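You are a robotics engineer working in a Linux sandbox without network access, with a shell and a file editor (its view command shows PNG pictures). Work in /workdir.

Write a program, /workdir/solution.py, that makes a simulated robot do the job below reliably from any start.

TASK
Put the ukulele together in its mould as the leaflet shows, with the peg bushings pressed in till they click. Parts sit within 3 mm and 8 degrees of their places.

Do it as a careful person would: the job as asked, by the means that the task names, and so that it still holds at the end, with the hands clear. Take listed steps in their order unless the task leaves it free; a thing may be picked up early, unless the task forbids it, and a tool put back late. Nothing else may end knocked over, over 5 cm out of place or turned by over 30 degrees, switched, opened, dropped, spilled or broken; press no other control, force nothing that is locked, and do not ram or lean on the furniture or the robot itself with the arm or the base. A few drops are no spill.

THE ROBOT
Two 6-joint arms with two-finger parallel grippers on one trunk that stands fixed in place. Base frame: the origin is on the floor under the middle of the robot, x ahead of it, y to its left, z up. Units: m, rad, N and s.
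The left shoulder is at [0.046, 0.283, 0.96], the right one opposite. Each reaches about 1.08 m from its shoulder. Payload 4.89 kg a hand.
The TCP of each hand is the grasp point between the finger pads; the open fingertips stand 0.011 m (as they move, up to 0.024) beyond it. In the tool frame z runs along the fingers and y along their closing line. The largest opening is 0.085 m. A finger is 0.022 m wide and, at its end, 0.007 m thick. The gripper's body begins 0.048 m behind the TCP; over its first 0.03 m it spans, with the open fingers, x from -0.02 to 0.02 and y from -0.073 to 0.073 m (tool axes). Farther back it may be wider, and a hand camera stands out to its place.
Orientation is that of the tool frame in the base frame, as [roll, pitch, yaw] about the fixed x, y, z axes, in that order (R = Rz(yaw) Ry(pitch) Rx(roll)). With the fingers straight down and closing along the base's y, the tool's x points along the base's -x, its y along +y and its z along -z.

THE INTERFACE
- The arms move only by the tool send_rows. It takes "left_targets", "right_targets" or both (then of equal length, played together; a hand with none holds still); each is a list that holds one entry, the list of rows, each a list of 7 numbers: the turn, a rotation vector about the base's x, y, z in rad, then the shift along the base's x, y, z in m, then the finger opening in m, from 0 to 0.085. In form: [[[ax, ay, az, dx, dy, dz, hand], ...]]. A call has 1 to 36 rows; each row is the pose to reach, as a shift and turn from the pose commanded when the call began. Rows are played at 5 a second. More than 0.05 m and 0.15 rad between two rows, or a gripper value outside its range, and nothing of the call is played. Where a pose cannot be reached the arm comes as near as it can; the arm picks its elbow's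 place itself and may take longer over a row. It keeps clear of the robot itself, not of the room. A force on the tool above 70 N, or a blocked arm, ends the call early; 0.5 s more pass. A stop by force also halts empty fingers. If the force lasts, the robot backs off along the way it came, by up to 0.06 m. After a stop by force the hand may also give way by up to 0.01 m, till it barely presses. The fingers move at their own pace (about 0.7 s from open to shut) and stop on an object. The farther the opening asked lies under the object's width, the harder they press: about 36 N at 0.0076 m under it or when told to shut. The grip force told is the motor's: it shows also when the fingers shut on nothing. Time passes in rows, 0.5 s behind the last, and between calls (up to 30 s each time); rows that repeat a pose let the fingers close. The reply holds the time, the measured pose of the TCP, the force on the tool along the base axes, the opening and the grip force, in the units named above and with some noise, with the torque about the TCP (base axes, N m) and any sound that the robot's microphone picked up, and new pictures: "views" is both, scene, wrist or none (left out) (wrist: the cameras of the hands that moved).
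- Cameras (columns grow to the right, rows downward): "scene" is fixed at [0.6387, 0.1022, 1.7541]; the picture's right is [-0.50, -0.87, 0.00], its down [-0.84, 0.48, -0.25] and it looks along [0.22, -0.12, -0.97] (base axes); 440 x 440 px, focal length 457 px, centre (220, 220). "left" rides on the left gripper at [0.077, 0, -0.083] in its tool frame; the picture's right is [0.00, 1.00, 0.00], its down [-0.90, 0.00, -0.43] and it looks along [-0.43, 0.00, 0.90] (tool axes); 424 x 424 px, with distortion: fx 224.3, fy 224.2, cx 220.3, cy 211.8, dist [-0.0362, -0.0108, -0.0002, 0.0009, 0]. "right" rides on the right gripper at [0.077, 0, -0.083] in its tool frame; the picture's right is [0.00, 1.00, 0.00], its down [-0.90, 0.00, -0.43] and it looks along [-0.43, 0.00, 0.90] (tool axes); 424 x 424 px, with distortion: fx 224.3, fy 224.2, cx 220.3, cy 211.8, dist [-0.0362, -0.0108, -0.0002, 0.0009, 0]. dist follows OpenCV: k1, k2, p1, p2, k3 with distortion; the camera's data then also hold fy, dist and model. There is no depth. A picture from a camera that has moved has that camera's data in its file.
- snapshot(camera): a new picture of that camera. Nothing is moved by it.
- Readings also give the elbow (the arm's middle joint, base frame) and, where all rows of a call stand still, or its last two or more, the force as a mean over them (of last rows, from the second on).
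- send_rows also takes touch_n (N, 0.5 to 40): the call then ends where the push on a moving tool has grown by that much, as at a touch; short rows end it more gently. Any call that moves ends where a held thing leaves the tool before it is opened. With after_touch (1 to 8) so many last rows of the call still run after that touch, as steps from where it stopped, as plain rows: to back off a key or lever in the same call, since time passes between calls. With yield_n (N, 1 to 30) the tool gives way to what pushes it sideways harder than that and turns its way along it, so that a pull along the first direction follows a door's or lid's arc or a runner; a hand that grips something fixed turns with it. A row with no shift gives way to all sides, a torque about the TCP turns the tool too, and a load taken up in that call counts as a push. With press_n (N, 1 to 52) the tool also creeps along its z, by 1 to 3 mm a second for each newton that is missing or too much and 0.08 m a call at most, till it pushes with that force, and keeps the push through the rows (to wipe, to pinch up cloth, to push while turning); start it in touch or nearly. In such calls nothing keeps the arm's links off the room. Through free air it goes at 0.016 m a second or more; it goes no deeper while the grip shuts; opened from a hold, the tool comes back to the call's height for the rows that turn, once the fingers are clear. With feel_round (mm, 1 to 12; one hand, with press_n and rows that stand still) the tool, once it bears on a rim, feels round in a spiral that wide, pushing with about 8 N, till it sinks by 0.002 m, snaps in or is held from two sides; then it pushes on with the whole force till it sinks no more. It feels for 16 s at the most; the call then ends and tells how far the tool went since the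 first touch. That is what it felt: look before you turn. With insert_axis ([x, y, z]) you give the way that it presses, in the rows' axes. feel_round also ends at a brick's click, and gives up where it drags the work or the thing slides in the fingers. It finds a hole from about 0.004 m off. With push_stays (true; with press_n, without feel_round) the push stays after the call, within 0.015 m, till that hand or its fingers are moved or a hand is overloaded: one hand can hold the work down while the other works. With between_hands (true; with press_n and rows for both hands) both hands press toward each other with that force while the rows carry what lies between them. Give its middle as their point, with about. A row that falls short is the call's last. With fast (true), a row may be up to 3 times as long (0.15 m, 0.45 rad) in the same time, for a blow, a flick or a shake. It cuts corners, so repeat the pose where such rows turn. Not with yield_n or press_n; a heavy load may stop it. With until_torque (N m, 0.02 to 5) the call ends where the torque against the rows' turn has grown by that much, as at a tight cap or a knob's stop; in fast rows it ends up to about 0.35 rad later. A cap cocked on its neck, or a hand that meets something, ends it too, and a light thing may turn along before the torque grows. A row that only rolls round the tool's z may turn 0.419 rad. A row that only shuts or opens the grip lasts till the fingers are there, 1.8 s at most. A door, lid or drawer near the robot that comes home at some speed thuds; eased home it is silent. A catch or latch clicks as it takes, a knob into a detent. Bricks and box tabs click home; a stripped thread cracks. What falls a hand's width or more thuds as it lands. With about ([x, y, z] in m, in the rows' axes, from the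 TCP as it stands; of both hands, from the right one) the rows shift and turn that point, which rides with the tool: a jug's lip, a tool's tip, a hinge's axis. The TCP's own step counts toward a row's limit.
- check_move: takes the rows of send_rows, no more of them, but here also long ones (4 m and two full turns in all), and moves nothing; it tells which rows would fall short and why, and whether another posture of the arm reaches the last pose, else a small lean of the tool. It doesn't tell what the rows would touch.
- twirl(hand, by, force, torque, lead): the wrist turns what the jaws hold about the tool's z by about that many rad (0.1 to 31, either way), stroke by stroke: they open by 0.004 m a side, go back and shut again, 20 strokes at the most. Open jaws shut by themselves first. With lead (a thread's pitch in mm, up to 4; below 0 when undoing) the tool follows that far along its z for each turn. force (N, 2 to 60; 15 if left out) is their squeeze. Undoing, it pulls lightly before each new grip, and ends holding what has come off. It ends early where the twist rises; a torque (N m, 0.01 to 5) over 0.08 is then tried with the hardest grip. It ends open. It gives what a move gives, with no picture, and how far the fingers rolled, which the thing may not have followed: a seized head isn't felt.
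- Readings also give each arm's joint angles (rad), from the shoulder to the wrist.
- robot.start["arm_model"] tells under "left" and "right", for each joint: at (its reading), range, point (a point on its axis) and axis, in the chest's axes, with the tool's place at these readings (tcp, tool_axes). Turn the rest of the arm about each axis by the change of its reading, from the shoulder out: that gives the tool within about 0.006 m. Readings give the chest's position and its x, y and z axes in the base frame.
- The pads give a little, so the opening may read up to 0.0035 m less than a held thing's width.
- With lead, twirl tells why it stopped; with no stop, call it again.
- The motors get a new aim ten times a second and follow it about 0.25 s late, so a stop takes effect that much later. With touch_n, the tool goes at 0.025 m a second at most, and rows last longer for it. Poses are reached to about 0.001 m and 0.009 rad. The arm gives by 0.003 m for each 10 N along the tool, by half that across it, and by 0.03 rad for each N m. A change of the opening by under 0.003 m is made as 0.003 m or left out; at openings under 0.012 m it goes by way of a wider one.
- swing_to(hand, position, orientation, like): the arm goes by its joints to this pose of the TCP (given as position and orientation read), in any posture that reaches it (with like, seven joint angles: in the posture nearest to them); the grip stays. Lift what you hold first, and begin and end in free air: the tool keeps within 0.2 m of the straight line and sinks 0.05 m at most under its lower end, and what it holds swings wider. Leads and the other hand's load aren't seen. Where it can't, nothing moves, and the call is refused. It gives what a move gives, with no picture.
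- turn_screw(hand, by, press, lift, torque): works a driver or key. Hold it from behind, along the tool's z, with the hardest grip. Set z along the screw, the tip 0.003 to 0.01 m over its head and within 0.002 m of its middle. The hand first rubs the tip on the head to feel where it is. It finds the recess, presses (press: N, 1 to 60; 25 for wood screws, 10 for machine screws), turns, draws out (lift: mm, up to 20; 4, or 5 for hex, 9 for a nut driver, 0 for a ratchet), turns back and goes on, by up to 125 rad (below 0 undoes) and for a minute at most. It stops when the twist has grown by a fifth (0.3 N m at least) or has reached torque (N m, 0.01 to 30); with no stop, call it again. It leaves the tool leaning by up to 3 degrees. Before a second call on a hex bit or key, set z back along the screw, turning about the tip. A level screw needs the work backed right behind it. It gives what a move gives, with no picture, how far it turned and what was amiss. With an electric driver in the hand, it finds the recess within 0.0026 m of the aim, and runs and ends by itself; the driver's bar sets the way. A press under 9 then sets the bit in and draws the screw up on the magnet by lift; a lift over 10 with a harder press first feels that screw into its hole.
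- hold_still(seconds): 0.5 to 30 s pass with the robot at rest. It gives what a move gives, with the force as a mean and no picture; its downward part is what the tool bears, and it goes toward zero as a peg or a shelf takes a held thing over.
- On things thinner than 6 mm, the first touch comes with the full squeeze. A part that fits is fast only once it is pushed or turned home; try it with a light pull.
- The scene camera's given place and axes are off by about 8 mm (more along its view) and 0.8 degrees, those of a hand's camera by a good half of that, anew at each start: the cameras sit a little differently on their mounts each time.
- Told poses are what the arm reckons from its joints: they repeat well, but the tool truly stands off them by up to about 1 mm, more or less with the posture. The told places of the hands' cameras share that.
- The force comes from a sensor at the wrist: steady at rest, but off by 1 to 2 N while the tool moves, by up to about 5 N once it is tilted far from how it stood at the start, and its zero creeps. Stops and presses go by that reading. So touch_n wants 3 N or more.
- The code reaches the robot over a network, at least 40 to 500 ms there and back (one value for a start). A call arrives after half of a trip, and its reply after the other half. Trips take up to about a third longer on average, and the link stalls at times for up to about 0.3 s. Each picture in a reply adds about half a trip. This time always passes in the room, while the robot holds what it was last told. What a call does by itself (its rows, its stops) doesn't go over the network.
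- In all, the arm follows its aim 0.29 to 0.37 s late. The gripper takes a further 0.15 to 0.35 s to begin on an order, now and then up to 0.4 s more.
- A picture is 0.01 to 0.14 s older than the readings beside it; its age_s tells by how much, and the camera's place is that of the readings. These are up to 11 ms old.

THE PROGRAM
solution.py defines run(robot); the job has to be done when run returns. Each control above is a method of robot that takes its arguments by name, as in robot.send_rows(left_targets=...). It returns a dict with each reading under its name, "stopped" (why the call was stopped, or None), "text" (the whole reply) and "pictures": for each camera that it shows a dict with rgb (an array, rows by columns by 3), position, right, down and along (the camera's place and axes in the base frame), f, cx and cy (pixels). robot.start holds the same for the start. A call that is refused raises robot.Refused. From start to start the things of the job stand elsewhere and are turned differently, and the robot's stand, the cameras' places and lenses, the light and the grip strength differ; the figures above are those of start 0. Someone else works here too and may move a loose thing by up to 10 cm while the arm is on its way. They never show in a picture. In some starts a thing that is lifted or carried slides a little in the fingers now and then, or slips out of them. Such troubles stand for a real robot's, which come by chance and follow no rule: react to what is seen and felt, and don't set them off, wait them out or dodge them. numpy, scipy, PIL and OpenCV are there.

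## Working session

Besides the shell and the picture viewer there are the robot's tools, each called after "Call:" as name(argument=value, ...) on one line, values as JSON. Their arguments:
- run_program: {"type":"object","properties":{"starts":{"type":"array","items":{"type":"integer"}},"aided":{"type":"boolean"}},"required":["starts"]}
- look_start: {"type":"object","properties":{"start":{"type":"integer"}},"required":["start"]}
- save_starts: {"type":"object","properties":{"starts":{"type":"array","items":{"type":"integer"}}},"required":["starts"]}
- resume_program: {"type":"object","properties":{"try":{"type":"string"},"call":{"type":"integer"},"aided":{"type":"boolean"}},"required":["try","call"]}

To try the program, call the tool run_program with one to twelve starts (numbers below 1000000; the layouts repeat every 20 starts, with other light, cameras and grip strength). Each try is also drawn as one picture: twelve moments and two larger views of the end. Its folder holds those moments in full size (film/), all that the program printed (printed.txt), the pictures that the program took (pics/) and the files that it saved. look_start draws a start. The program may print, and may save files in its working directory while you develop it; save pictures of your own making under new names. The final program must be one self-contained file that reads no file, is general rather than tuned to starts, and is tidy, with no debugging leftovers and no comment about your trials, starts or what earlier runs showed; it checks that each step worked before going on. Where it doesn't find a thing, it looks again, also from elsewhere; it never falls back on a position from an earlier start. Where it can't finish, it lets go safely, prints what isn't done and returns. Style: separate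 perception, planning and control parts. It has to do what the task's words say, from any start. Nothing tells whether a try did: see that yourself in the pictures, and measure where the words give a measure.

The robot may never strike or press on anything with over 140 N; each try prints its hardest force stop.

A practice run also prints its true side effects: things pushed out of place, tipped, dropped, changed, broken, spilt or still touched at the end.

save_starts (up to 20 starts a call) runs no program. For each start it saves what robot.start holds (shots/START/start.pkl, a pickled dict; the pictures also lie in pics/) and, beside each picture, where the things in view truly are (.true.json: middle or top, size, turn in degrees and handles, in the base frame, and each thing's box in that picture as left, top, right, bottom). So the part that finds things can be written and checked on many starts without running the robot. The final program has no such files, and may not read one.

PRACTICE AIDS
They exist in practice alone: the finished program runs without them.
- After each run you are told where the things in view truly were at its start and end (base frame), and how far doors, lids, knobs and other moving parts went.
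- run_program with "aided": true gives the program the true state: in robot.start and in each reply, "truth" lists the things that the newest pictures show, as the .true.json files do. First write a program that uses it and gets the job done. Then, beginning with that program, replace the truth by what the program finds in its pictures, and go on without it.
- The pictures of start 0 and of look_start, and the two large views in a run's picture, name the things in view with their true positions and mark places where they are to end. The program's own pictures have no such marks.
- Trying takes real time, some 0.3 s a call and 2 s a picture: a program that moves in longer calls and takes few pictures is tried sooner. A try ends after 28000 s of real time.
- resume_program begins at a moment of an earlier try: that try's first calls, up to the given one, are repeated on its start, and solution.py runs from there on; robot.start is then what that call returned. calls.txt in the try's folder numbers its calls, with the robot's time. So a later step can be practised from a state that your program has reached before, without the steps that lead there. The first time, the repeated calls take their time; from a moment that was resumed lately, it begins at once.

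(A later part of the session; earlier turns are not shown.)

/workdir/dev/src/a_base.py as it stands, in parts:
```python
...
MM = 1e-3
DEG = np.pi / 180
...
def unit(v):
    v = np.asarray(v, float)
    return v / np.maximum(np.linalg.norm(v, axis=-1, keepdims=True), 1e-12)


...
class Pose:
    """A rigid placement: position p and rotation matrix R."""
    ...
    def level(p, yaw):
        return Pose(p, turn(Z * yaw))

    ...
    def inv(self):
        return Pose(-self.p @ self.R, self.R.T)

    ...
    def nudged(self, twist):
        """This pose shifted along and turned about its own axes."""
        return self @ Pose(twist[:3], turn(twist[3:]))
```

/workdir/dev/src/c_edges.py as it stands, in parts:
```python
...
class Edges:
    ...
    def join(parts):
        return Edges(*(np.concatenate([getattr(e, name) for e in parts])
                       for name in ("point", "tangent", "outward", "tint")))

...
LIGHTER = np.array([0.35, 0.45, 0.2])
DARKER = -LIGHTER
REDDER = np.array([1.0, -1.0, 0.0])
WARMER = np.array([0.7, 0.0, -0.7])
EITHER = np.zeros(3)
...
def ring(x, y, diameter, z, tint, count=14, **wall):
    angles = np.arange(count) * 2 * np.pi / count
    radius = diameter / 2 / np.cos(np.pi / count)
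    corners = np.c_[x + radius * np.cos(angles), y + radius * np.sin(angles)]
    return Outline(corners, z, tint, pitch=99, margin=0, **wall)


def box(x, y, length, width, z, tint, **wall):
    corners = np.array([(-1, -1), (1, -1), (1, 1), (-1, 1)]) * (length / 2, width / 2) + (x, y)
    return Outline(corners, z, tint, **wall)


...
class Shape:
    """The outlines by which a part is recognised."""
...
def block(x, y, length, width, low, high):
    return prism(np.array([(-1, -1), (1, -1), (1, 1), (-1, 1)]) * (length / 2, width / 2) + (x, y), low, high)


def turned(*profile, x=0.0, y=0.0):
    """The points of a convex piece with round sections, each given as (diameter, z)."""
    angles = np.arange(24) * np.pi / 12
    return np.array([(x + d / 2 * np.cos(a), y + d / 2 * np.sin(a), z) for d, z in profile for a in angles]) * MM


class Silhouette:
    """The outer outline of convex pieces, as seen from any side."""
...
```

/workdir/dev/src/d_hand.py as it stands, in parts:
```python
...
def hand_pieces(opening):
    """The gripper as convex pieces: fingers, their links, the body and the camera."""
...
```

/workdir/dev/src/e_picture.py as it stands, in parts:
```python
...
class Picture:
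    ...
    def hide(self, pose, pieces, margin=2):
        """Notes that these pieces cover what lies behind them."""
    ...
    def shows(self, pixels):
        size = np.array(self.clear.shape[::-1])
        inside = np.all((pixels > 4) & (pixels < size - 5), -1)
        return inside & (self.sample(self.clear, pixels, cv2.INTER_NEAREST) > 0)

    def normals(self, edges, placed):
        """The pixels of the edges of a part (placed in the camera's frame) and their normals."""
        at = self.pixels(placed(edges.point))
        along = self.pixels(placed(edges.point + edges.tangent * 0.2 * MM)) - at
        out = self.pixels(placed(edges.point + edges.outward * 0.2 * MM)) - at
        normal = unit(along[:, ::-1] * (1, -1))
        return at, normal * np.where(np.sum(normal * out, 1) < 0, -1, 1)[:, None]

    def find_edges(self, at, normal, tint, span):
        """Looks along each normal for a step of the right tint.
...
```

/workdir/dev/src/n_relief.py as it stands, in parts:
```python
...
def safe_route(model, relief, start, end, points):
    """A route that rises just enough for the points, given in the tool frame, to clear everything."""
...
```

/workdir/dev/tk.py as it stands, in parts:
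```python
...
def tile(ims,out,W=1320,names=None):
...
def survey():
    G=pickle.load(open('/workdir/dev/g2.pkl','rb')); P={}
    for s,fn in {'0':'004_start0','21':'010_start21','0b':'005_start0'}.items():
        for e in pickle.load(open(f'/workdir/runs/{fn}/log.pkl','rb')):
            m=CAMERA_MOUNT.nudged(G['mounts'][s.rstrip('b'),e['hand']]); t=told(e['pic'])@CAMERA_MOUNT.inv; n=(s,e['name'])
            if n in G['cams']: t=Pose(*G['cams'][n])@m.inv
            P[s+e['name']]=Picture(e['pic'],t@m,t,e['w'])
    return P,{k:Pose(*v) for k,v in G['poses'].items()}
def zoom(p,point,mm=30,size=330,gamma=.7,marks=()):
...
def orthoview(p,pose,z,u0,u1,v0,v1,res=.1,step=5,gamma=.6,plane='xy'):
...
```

View /workdir/v/a.png

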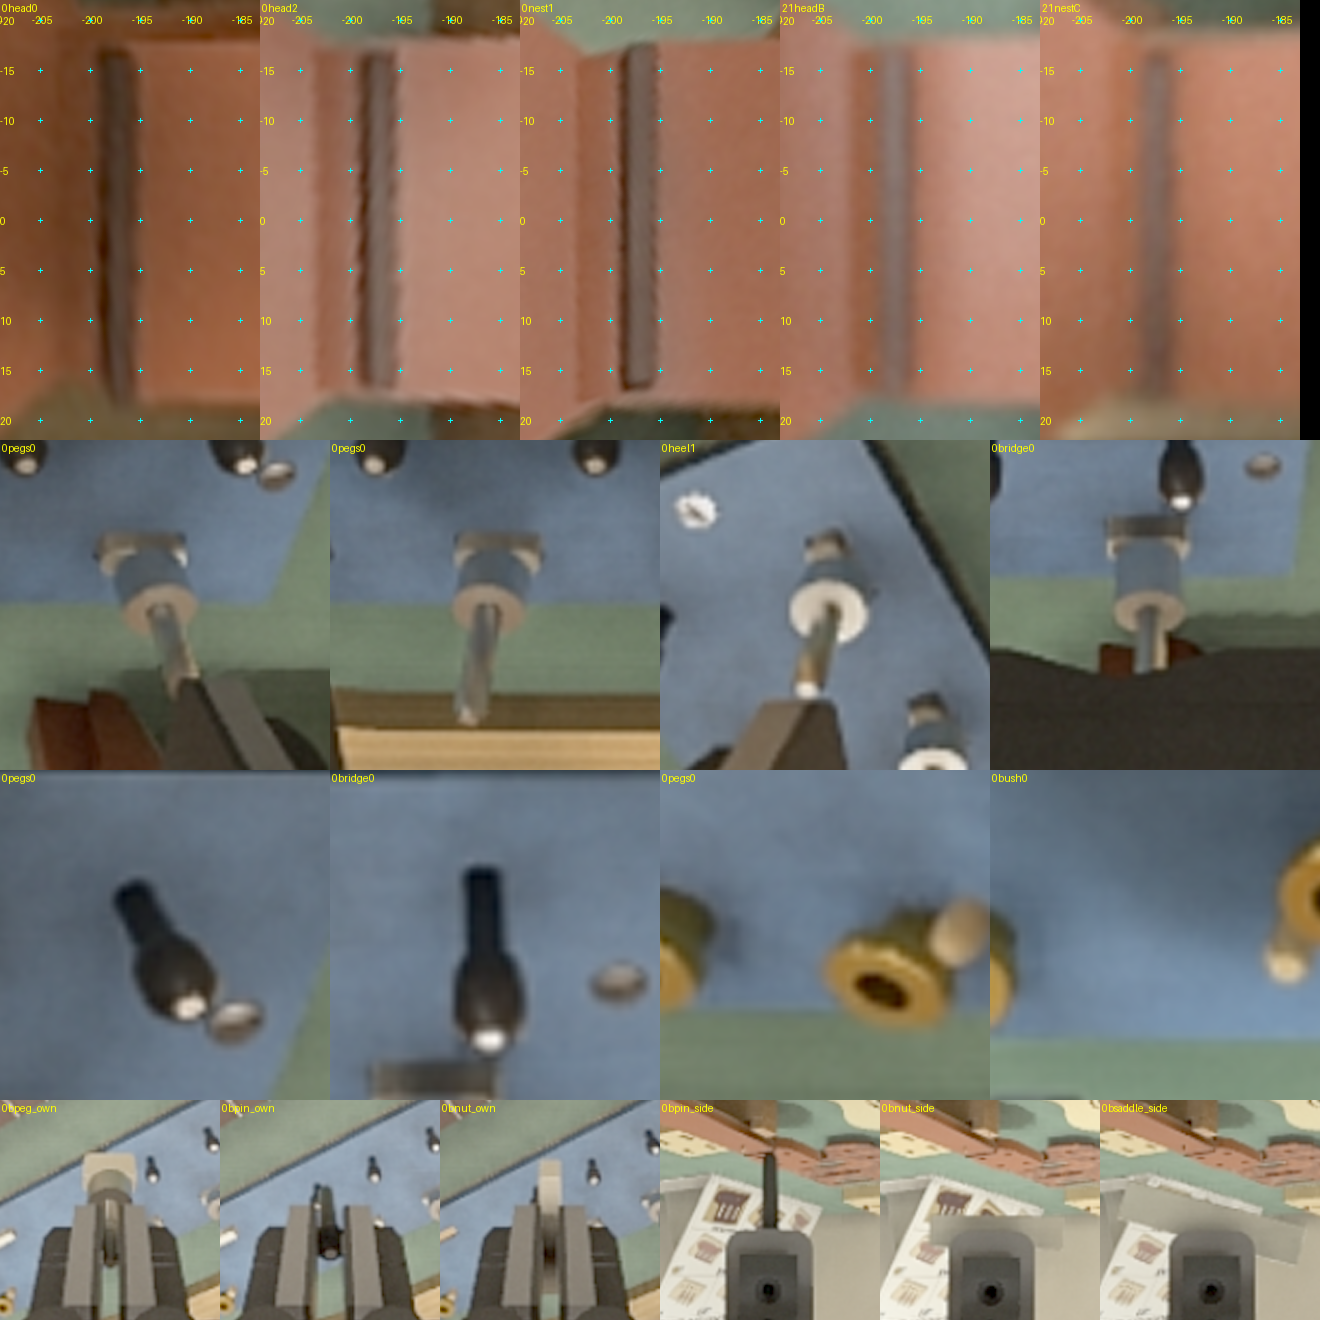

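```bash
cd /workdir/dev && cat >> tk.py <<'E'
def dimfit(make,D,inst,sig={},psig=(1,1,.1,1,1,1),spans=(3,2,1.5,1.5),hide=True):
    """inst: [(pose,[pictures])]; fits dims and poses by nearest model point"""
    keys=list(D); n=len(keys); v=np.zeros(n+6*len(inst)); s=np.r_[[sig.get(k,2.) for k in keys],np.tile(psig,len(inst))]
    dd=lambda v:{k:D[k]+v[i] for i,k in enumerate(keys)}; po=lambda v,i:inst[i][0].nudged(v[n+6*i:n+6*i+6]*MM)
    def model(S,v,i,p):
        pl=p.camera.inv@po(v,i); e=S(pl.inv.p); return e,*p.normals(e,pl)
    for span in spans:
        S=make(type('g',(),dd(v))); obs=[]
        for i,(_,ps) in enumerate(inst):
            for p in ps:
                if hide: p.clear[:]=1; p.hide(p.tool,hand_pieces(p.opening))
                e,at,nm=model(S,v,i,p); ok=p.shows(at)
                if ok.any(): off,w=p.find_edges(at[ok],nm[ok],e.tint[ok],span); obs.append((i,p,at[ok],nm[ok],off,w))
        def res(v,only=None):
            S=make(type('g',(),dd(v))); out=[]
            for i,p,at,nm,off,w in obs:
                if only is not None and i!=only: out.append(0*off); continue
                e,a2,n2=model(S,v,i,p); j=(((at[:,None]-a2)**2).sum(2)+20*(1-nm@n2.T)).argmin(1); out.append(np.sum((a2[j]-at)*unit(n2[j]+nm),1))
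            return np.concatenate(out)
        J=np.array([np.clip(res(v+np.eye(len(v))[k]*.1,None if k<n else (k-n)//6)/.1,-4,4) for k in range(len(v))]).T; R=np.concatenate([o[4] for o in obs]); W=np.concatenate([o[5] for o in obs]); dv=0*v
        for j in range(6):
            r=R-J@dv; t=W/(1+(r/((1 if j<2 else .35)*span))**2)**2/.4**2; H=J.T@(J*t[:,None])+np.diag(s**-2.); dv=np.linalg.solve(H,J.T@(t*R)-v/s**2)
        v+=dv
    sd=np.sqrt(np.diag(np.linalg.inv(H))); print(' '.join(f'{k}={x:.2f}({e:.2f})' for (k,x),e in zip(dd(v).items(),sd)),'match',np.mean((abs(r)<.8)&(W>.2)).round(2))
    return make(type('g',(),dd(v))),[po(v,i) for i in range(len(inst))]
E
cat > z2.py <<'E'
from tk import *
P,Q=survey(); ims=[]
def show(S,poses,inst,mm,z,k=4):
    print([np.round(np.r_[p.p*1e3,p.yaw/DEG],1).tolist() for p in poses])
    c=0
    for po,(_,ps) in zip(poses,inst):
        for p in ps[:2]:
            if c<k: ims.append(zoom(p,po([0,0,z]),mm,marks=[(S,po)])); c+=1
V0=[P['0'+n] for n in('pegs0','bridge0','heel1','heel0','bush2','block0')]; V1=[P['21'+n] for n in('pegsA','pinsA','heelA','bridgeA','barsA')]
peg=lambda g:Shape(Silhouette([block(0,0,g.bl,g.bw,10,g.bh),turned((g.hd,g.bh),(g.hd,g.hh)),turned((g.sd,g.hh),(g.sd,g.top))],EITHER),ring(0,0,g.hd,g.hh,WARMER),ring(0,0,g.td,g.top,LIGHTER,count=8))
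inst=[(Pose.level((.8131,y+.0003,.744),-np.pi/2),V0) for y in(.055,.013,-.029,-.071)]+[(Pose.level((.813,y+.001,.744),-np.pi/2),V1) for y in(.055,.013,-.029,-.071)]
S,po=dimfit(peg,dict(bl=16,bw=6,bh=14,hd=13,hh=25,sd=5,top=51,td=4),inst); show(S,po,inst,28,.028)
pin=lambda g:Shape(Silhouette([turned((g.d0,10),(g.d1,g.z1)),turned(*[(g.hd*np.sqrt(1-t*t),g.hz+t*g.hl/2) for t in(-.9,-.7,-.4,0,.4,.7,.9)])],DARKER),ring(0,0,g.dd,g.dz,LIGHTER,count=8))
inst=[(Pose.level((.7771,y+.0003,.744),0),V0) for y in(.06,.026,-.008,-.042)]+[(Pose.level((.777,y+.001,.744),0),V1) for y in(.06,.026,-.008,-.042)]
S,po=dimfit(pin,dict(d0=4.3,d1=4.6,z1=20,hd=8,hz=24,hl=12,dd=3,dz=30),inst,dict(z1=.01)); show(S,po,inst,15,.02)
bush=lambda g:Shape(Silhouette([turned((g.bd,0),(g.bd,g.fz)),turned((g.fd,g.fz),(g.fd,g.top))],WARMER),ring(0,0,g.hd,g.top,DARKER,count=10))
inst=[(Pose.level((*xy,.754),0),[P['0'+n] for n in('bush0','bush2','bush3','fret0','fret2','pegs0')]) for xy in((.813,-.159),(.801,-.188),(.813,-.231))]+[(Pose.level((*xy,.754),0),[P['21'+n] for n in('bushA','barsA','fretA','pinsA')]) for xy in((.808,-.150),(.805,-.189),(.814,-.223))]
S,po=dimfit(bush,dict(bd=8.2,fz=7.5,fd=12.5,top=9.5,hd=5.6),inst,spans=(4,3,2,1.5)); show(S,po,inst,12,.005)
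for xy,d in(((.777,-.115),dict(w=4.8,l=36,h=9.)),((.777,-.2),dict(w=3.2,l=50,h=11.))):
    inst=[(Pose.level((*xy,.751),0),[P['0'+n] for n in('bush0','bush2','bush3','fret0','fret2','pegs0')]),(Pose.level((*xy,.751),0),[P['21'+n] for n in('bushA','barsA','fretA','pinsA')])]
    S,po=dimfit(lambda g:Silhouette([block(0,0,g.w,g.l,3,g.h)],LIGHTER),d,inst,psig=(1,1,.1,1,1,10)); show(S,po,inst,28,.005,1)
for xy,yaw,d in(((1.025,.117),1,dict(w=7,l=122,h=11.5)),((1.074,.113),5,dict(w=7,l=158,h=11.5))):
    inst=[(Pose.level((*xy,.748),yaw*DEG),[P['0'+n] for n in('braces2','rest2','block2','nest1','head2','nest3','block3')])]
    S,po=dimfit(lambda g:Silhouette([block(0,0,g.w,g.l,0,g.h)],WARMER,2.5),d,inst,psig=(1,1,.1,1,1,10)); show(S,po,inst,85,.005,1)
br=lambda g:Shape(Silhouette([block(0,0,g.w,g.l,0,g.h)],REDDER,2),*[ring(g.gp,k*7,5.1,g.h,-REDDER) for k in(-3,-1,1,3)],*[ring(g.gd,k*30,3.5,g.h,-REDDER) for k in(-1,1)],box(g.gs,0,g.sw,50.7,g.h,DARKER,pitch=3))
inst=[(Pose.level((.6994,.049,.74),20.3*DEG),[P['0'+n] for n in('pegs0','bridge0','heel1')]),(Pose.level((.7103,.0704,.74),3.2*DEG),[P['21'+n] for n in('bridgeA','fretB','sbB')])]
S,po=dimfit(br,dict(w=24,l=70,h=8.5,gp=5.5,gd=0,gs=-6,sw=3.5),inst,psig=(1,1,.1,1,1,10)); show(S,po,inst,40,.005,4)
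tile(ims,'a')
E
time python z2.py
```

```text
bl=16.67(0.06) bw=7.25(0.06) bh=12.46(0.13) hd=13.12(0.02) hh=27.13(0.05) sd=5.08(0.04) top=50.59(0.06) td=2.94(0.05) match 0.75
[[813.4, 53.9, 744.0, -90.0], [813.3, 11.8, 744.1, -90.0], [813.3, -30.0, 744.2, -90.0], [813.2, -72.0, 744.2, -90.0], [812.8, 55.3, 743.9, -90.0], [813.1, 13.2, 743.9, -90.0], [812.9, -28.7, 743.8, -90.0], [812.9, -70.8, 743.8, -90.0]]
d0=4.38(0.06) d1=4.30(0.11) z1=20.00(0.01) hd=7.74(0.04) hz=25.92(0.08) hl=13.22(0.25) dd=2.80(0.04) dz=30.29(0.06) match 0.88
[[777.3, 58.8, 744.1, -0.0], [777.4, 24.9, 744.0, 0.0], [777.4, -9.0, 744.1, -0.0], [777.4, -43.0, 744.1, 0.0], [776.8, 60.4, 744.0, -0.0], [776.9, 26.4, 744.0, -0.0], [777.0, -7.6, 743.9, -0.0], [776.8, -41.6, 743.8, 0.0]]
bd=7.74(0.10) fz=6.73(0.15) fd=12.36(0.04) top=9.67(0.07) hd=5.60(0.05) match 0.83
[[812.9, -159.4, 754.2, 0.0], [801.0, -187.7, 754.1, -0.0], [812.8, -231.6, 754.0, -0.0], [808.1, -151.1, 754.0, 0.0], [804.6, -190.4, 754.0, 0.0], [814.2, -224.1, 753.9, -0.0]]
w=4.78(0.05) l=35.12(0.10) h=9.71(0.10) match 0.65
[[777.2, -114.6, 751.0, 0.1], [776.9, -114.7, 751.0, -0.1]]
w=2.79(0.04) l=49.26(0.11) h=11.47(0.11) match 0.73
[[776.7, -200.5, 750.8, -0.1], [776.3, -199.9, 751.1, -0.1]]
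w=8.19(0.11) l=121.37(0.24) h=11.98(0.24) match 0.46
[[1026.3, 116.4, 748.2, 1.0]]
w=6.49(0.13) l=157.87(0.18) h=11.51(0.18) match 0.66
[[1074.2, 112.4, 748.2, 4.5]]
w=24.03(0.04) l=69.99(0.07) h=8.45(0.08) gp=5.60(0.07) gd=-0.09(0.12) gs=-5.98(0.03) sw=3.53(0.04) match 0.6
[[699.5, 48.9, 740.2, 20.3], [710.3, 70.4, 739.9, 3.1]]
real	0m9.785s
user	0m10.706s
sys	0m0.420s
```

View /workdir/v/a.png

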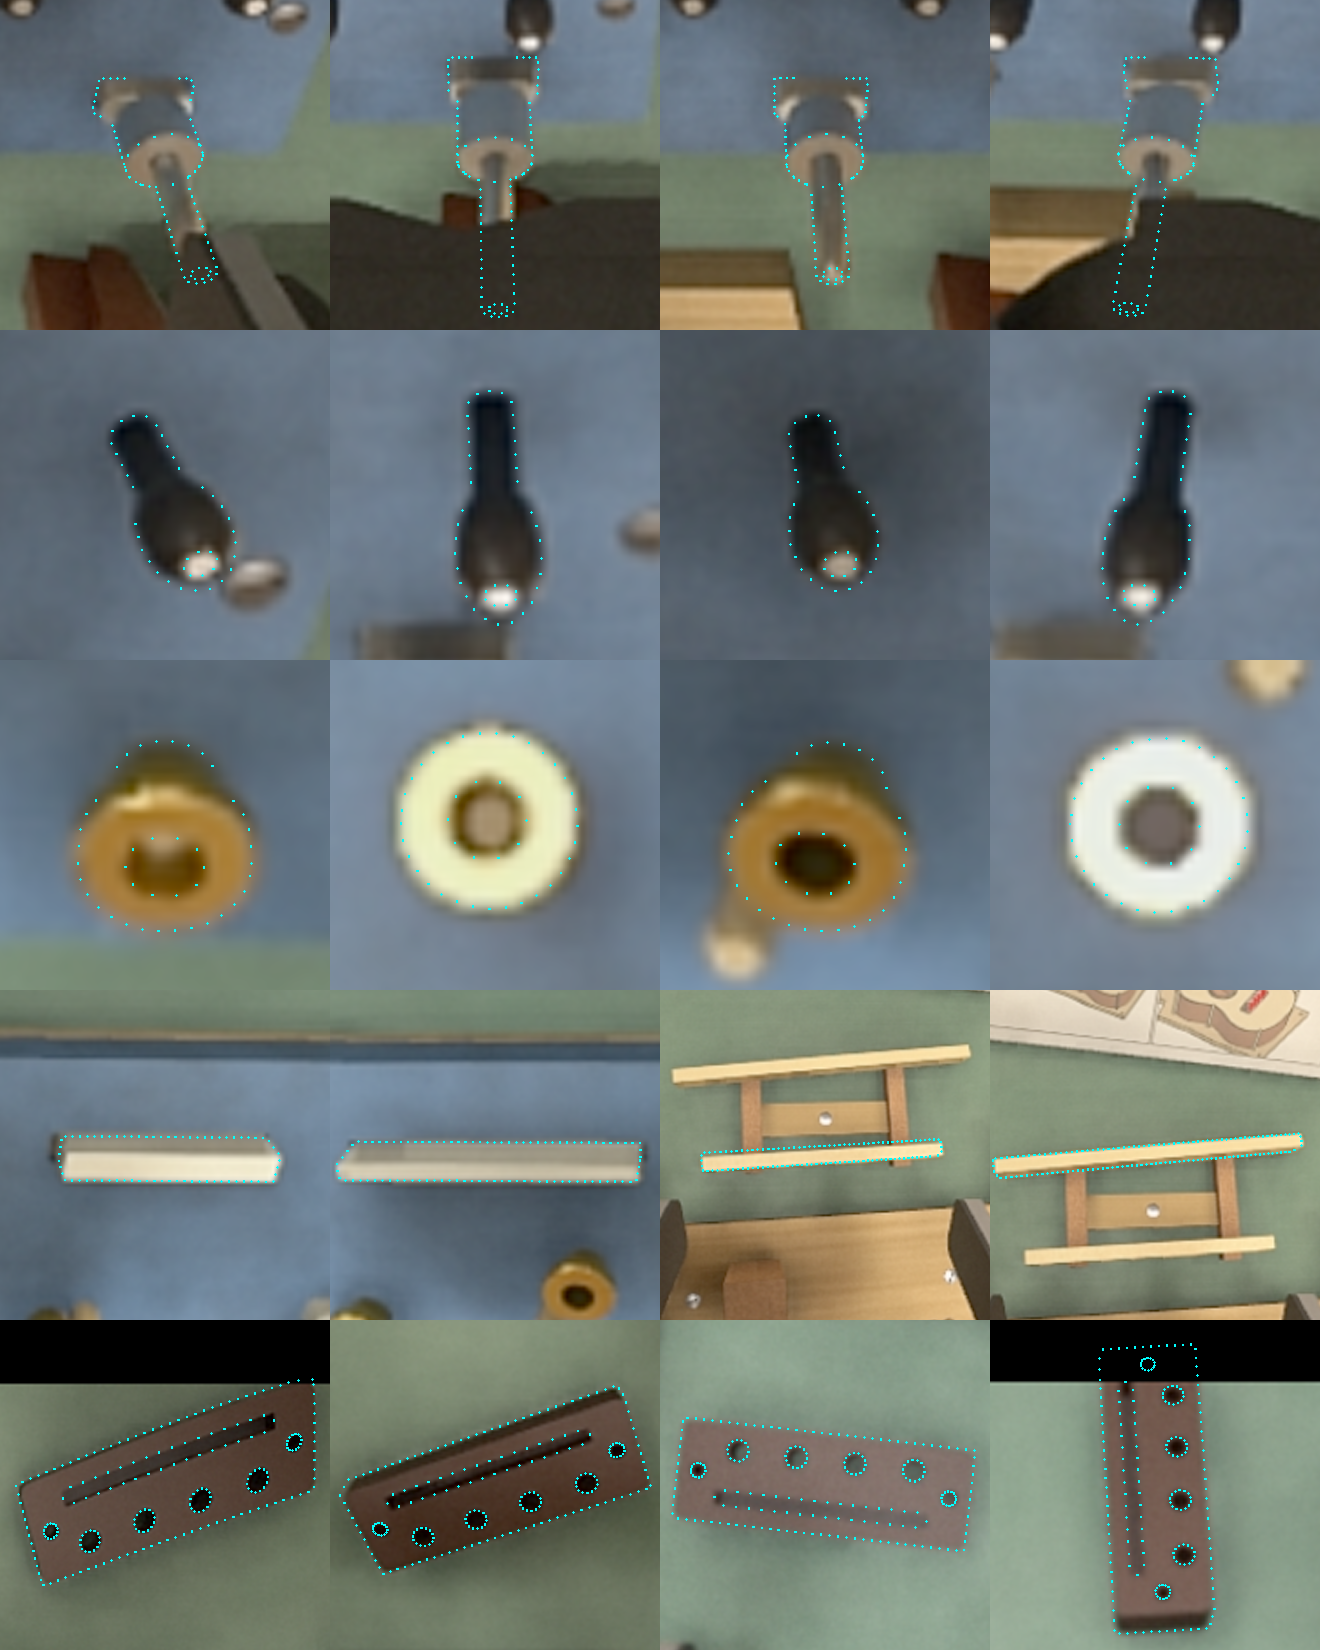

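```bash
cd /workdir/dev
cat > z1.py <<'E'
from tk import *
P,Q=survey(); M=Q['0','mould']
ims=[orthoview(P['0rest2'],M,12,-240,60,-80,80,.33,10),orthoview(P['0head2'],M,51.7,-215,-140,-35,35,.2,10),orthoview(P['0bush2'],M,12,-20,260,-110,-40,.3,10),orthoview(P['0head2'],M,12,-310,-230,-40,40,.25,10),
 orthoview(P['0bush2'],Pose.level((.795,0,.74),-np.pi/2),14,0,280,-45,45,.3,10),orthoview(P['21pinsA'],Pose.level((.795,0,.74),-np.pi/2),14,-100,0,-45,45,.3,10),orthoview(P['0body2b'],M,74,-10,250,-90,90,.45,10),orthoview(P['0block2'],M,74,-10,250,-90,90,.45,10)]
tile(ims,'a')
E
python z1.py
```

```text
(no output)
```

View /workdir/v/a.png

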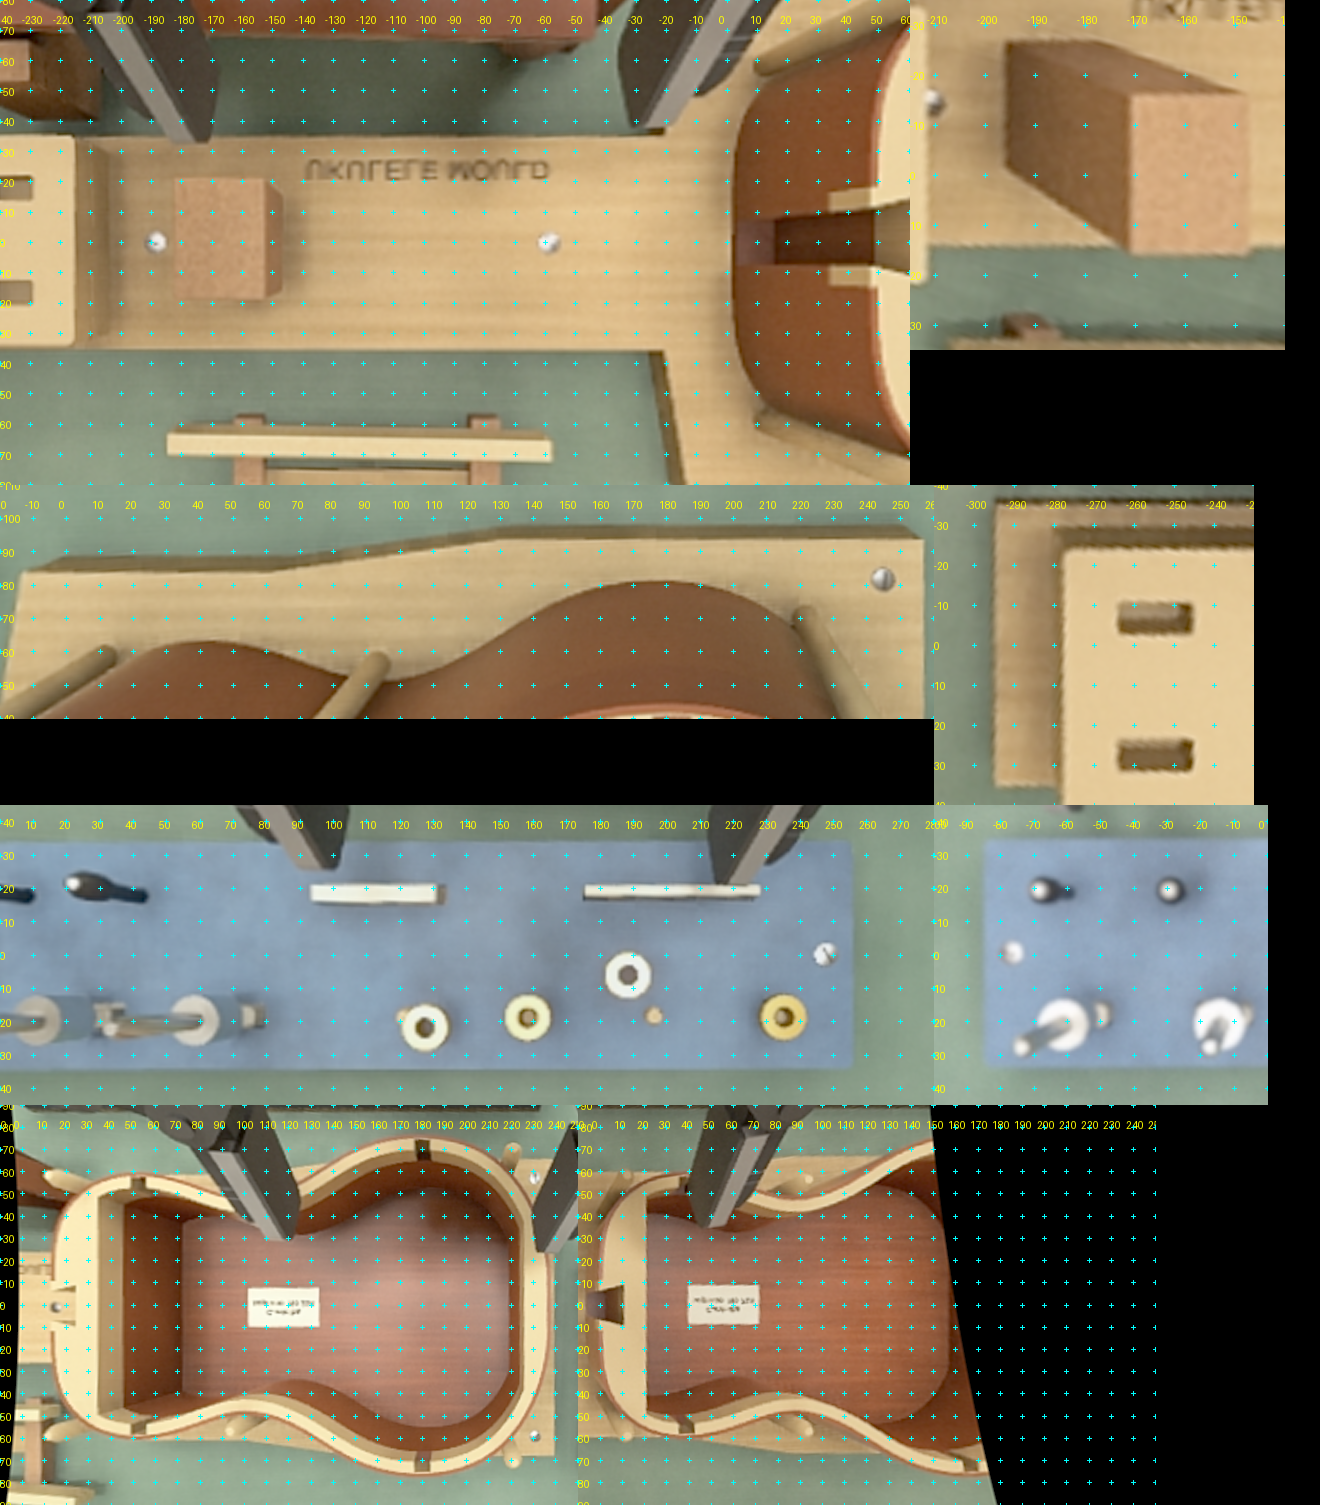

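```bash
cd /workdir; ls -la dev dev/src; wc -l dev/src/*.py
```

```text
dev:
total 47608
drwxr-xr-x 3 agent agent     4096 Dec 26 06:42 .
drwxr-xr-x 8 agent agent     4096 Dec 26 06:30 ..
-rw-r--r-- 1 agent agent     2381 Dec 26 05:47 ba.py
-rwxr-xr-x 1 agent agent      244 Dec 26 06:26 build.sh
-rw-r--r-- 1 agent agent 16199126 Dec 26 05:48 cal0.pkl
-rw-r--r-- 1 agent agent 16199126 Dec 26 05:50 cal1.pkl
-rw-r--r-- 1 agent agent 16199092 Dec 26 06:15 cal2.pkl
-rw-r--r-- 1 agent agent     1553 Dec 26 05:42 chain.txt
-rw-r--r-- 1 agent agent      695 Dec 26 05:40 e1.py
-rw-r--r-- 1 agent agent     2401 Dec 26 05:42 e2.py
-rw-r--r-- 1 agent agent     2274 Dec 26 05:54 e3.py
-rw-r--r-- 1 agent agent      960 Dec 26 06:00 e4.py
-rw-r--r-- 1 agent agent     1022 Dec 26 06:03 e5.py
-rw-r--r-- 1 agent agent     1066 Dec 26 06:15 f1.py
-rw-r--r-- 1 agent agent      751 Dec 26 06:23 f2.py
-rw-r--r-- 1 agent agent     1239 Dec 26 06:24 f3.py
-rw-r--r-- 1 agent agent     1205 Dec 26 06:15 g1.pkl
-rw-r--r-- 1 agent agent     5086 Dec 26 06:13 g1.py
-rw-r--r-- 1 agent agent     5154 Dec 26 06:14 g1b.py
-rw-r--r-- 1 agent agent    14370 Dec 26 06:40 g2.pkl
-rw-r--r-- 1 agent agent     8957 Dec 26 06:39 g2.py
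-rw-r--r-- 1 agent agent     2878 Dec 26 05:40 kin.py
-rw-r--r-- 1 agent agent     1576 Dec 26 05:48 ov.py
-rw-r--r-- 1 agent agent     1691 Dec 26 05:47 pg.py
-rw-r--r-- 1 agent agent      637 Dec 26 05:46 show.py
drwxr-xr-x 2 agent agent     4096 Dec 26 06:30 src
-rw-r--r-- 1 agent agent     5451 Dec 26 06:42 tk.py
-rw-r--r-- 1 agent agent     1063 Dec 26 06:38 tr.py
-rw-r--r-- 1 agent agent     3580 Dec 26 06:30 x1.py
-rw-r--r-- 1 agent agent     3796 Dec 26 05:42 xlib.py
-rw-r--r-- 1 agent agent      538 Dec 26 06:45 z1.py
-rw-r--r-- 1 agent agent     3162 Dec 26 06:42 z2.py

dev/src:
total 44
drwxr-xr-x 2 agent agent 4096 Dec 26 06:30 .
drwxr-xr-x 3 agent agent 4096 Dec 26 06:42 ..
-rw-r--r-- 1 agent agent 2286 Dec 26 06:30 a_base.py
-rw-r--r-- 1 agent agent 6106 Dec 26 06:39 c_edges.py
-rw-r--r-- 1 agent agent 1726 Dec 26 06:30 d_hand.py
-rw-r--r-- 1 agent agent 6899 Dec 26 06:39 e_picture.py
-rw-r--r-- 1 agent agent 4031 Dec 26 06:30 m_kinematics.py
-rw-r--r-- 1 agent agent 2957 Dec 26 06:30 n_relief.py
-rw-r--r-- 1 agent agent 3629 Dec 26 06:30 s_arm.py
   86 dev/src/a_base.py
  148 dev/src/c_edges.py
   39 dev/src/d_hand.py
  140 dev/src/e_picture.py
   86 dev/src/m_kinematics.py
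   60 dev/src/n_relief.py
   80 dev/src/s_arm.py
  639 total
```

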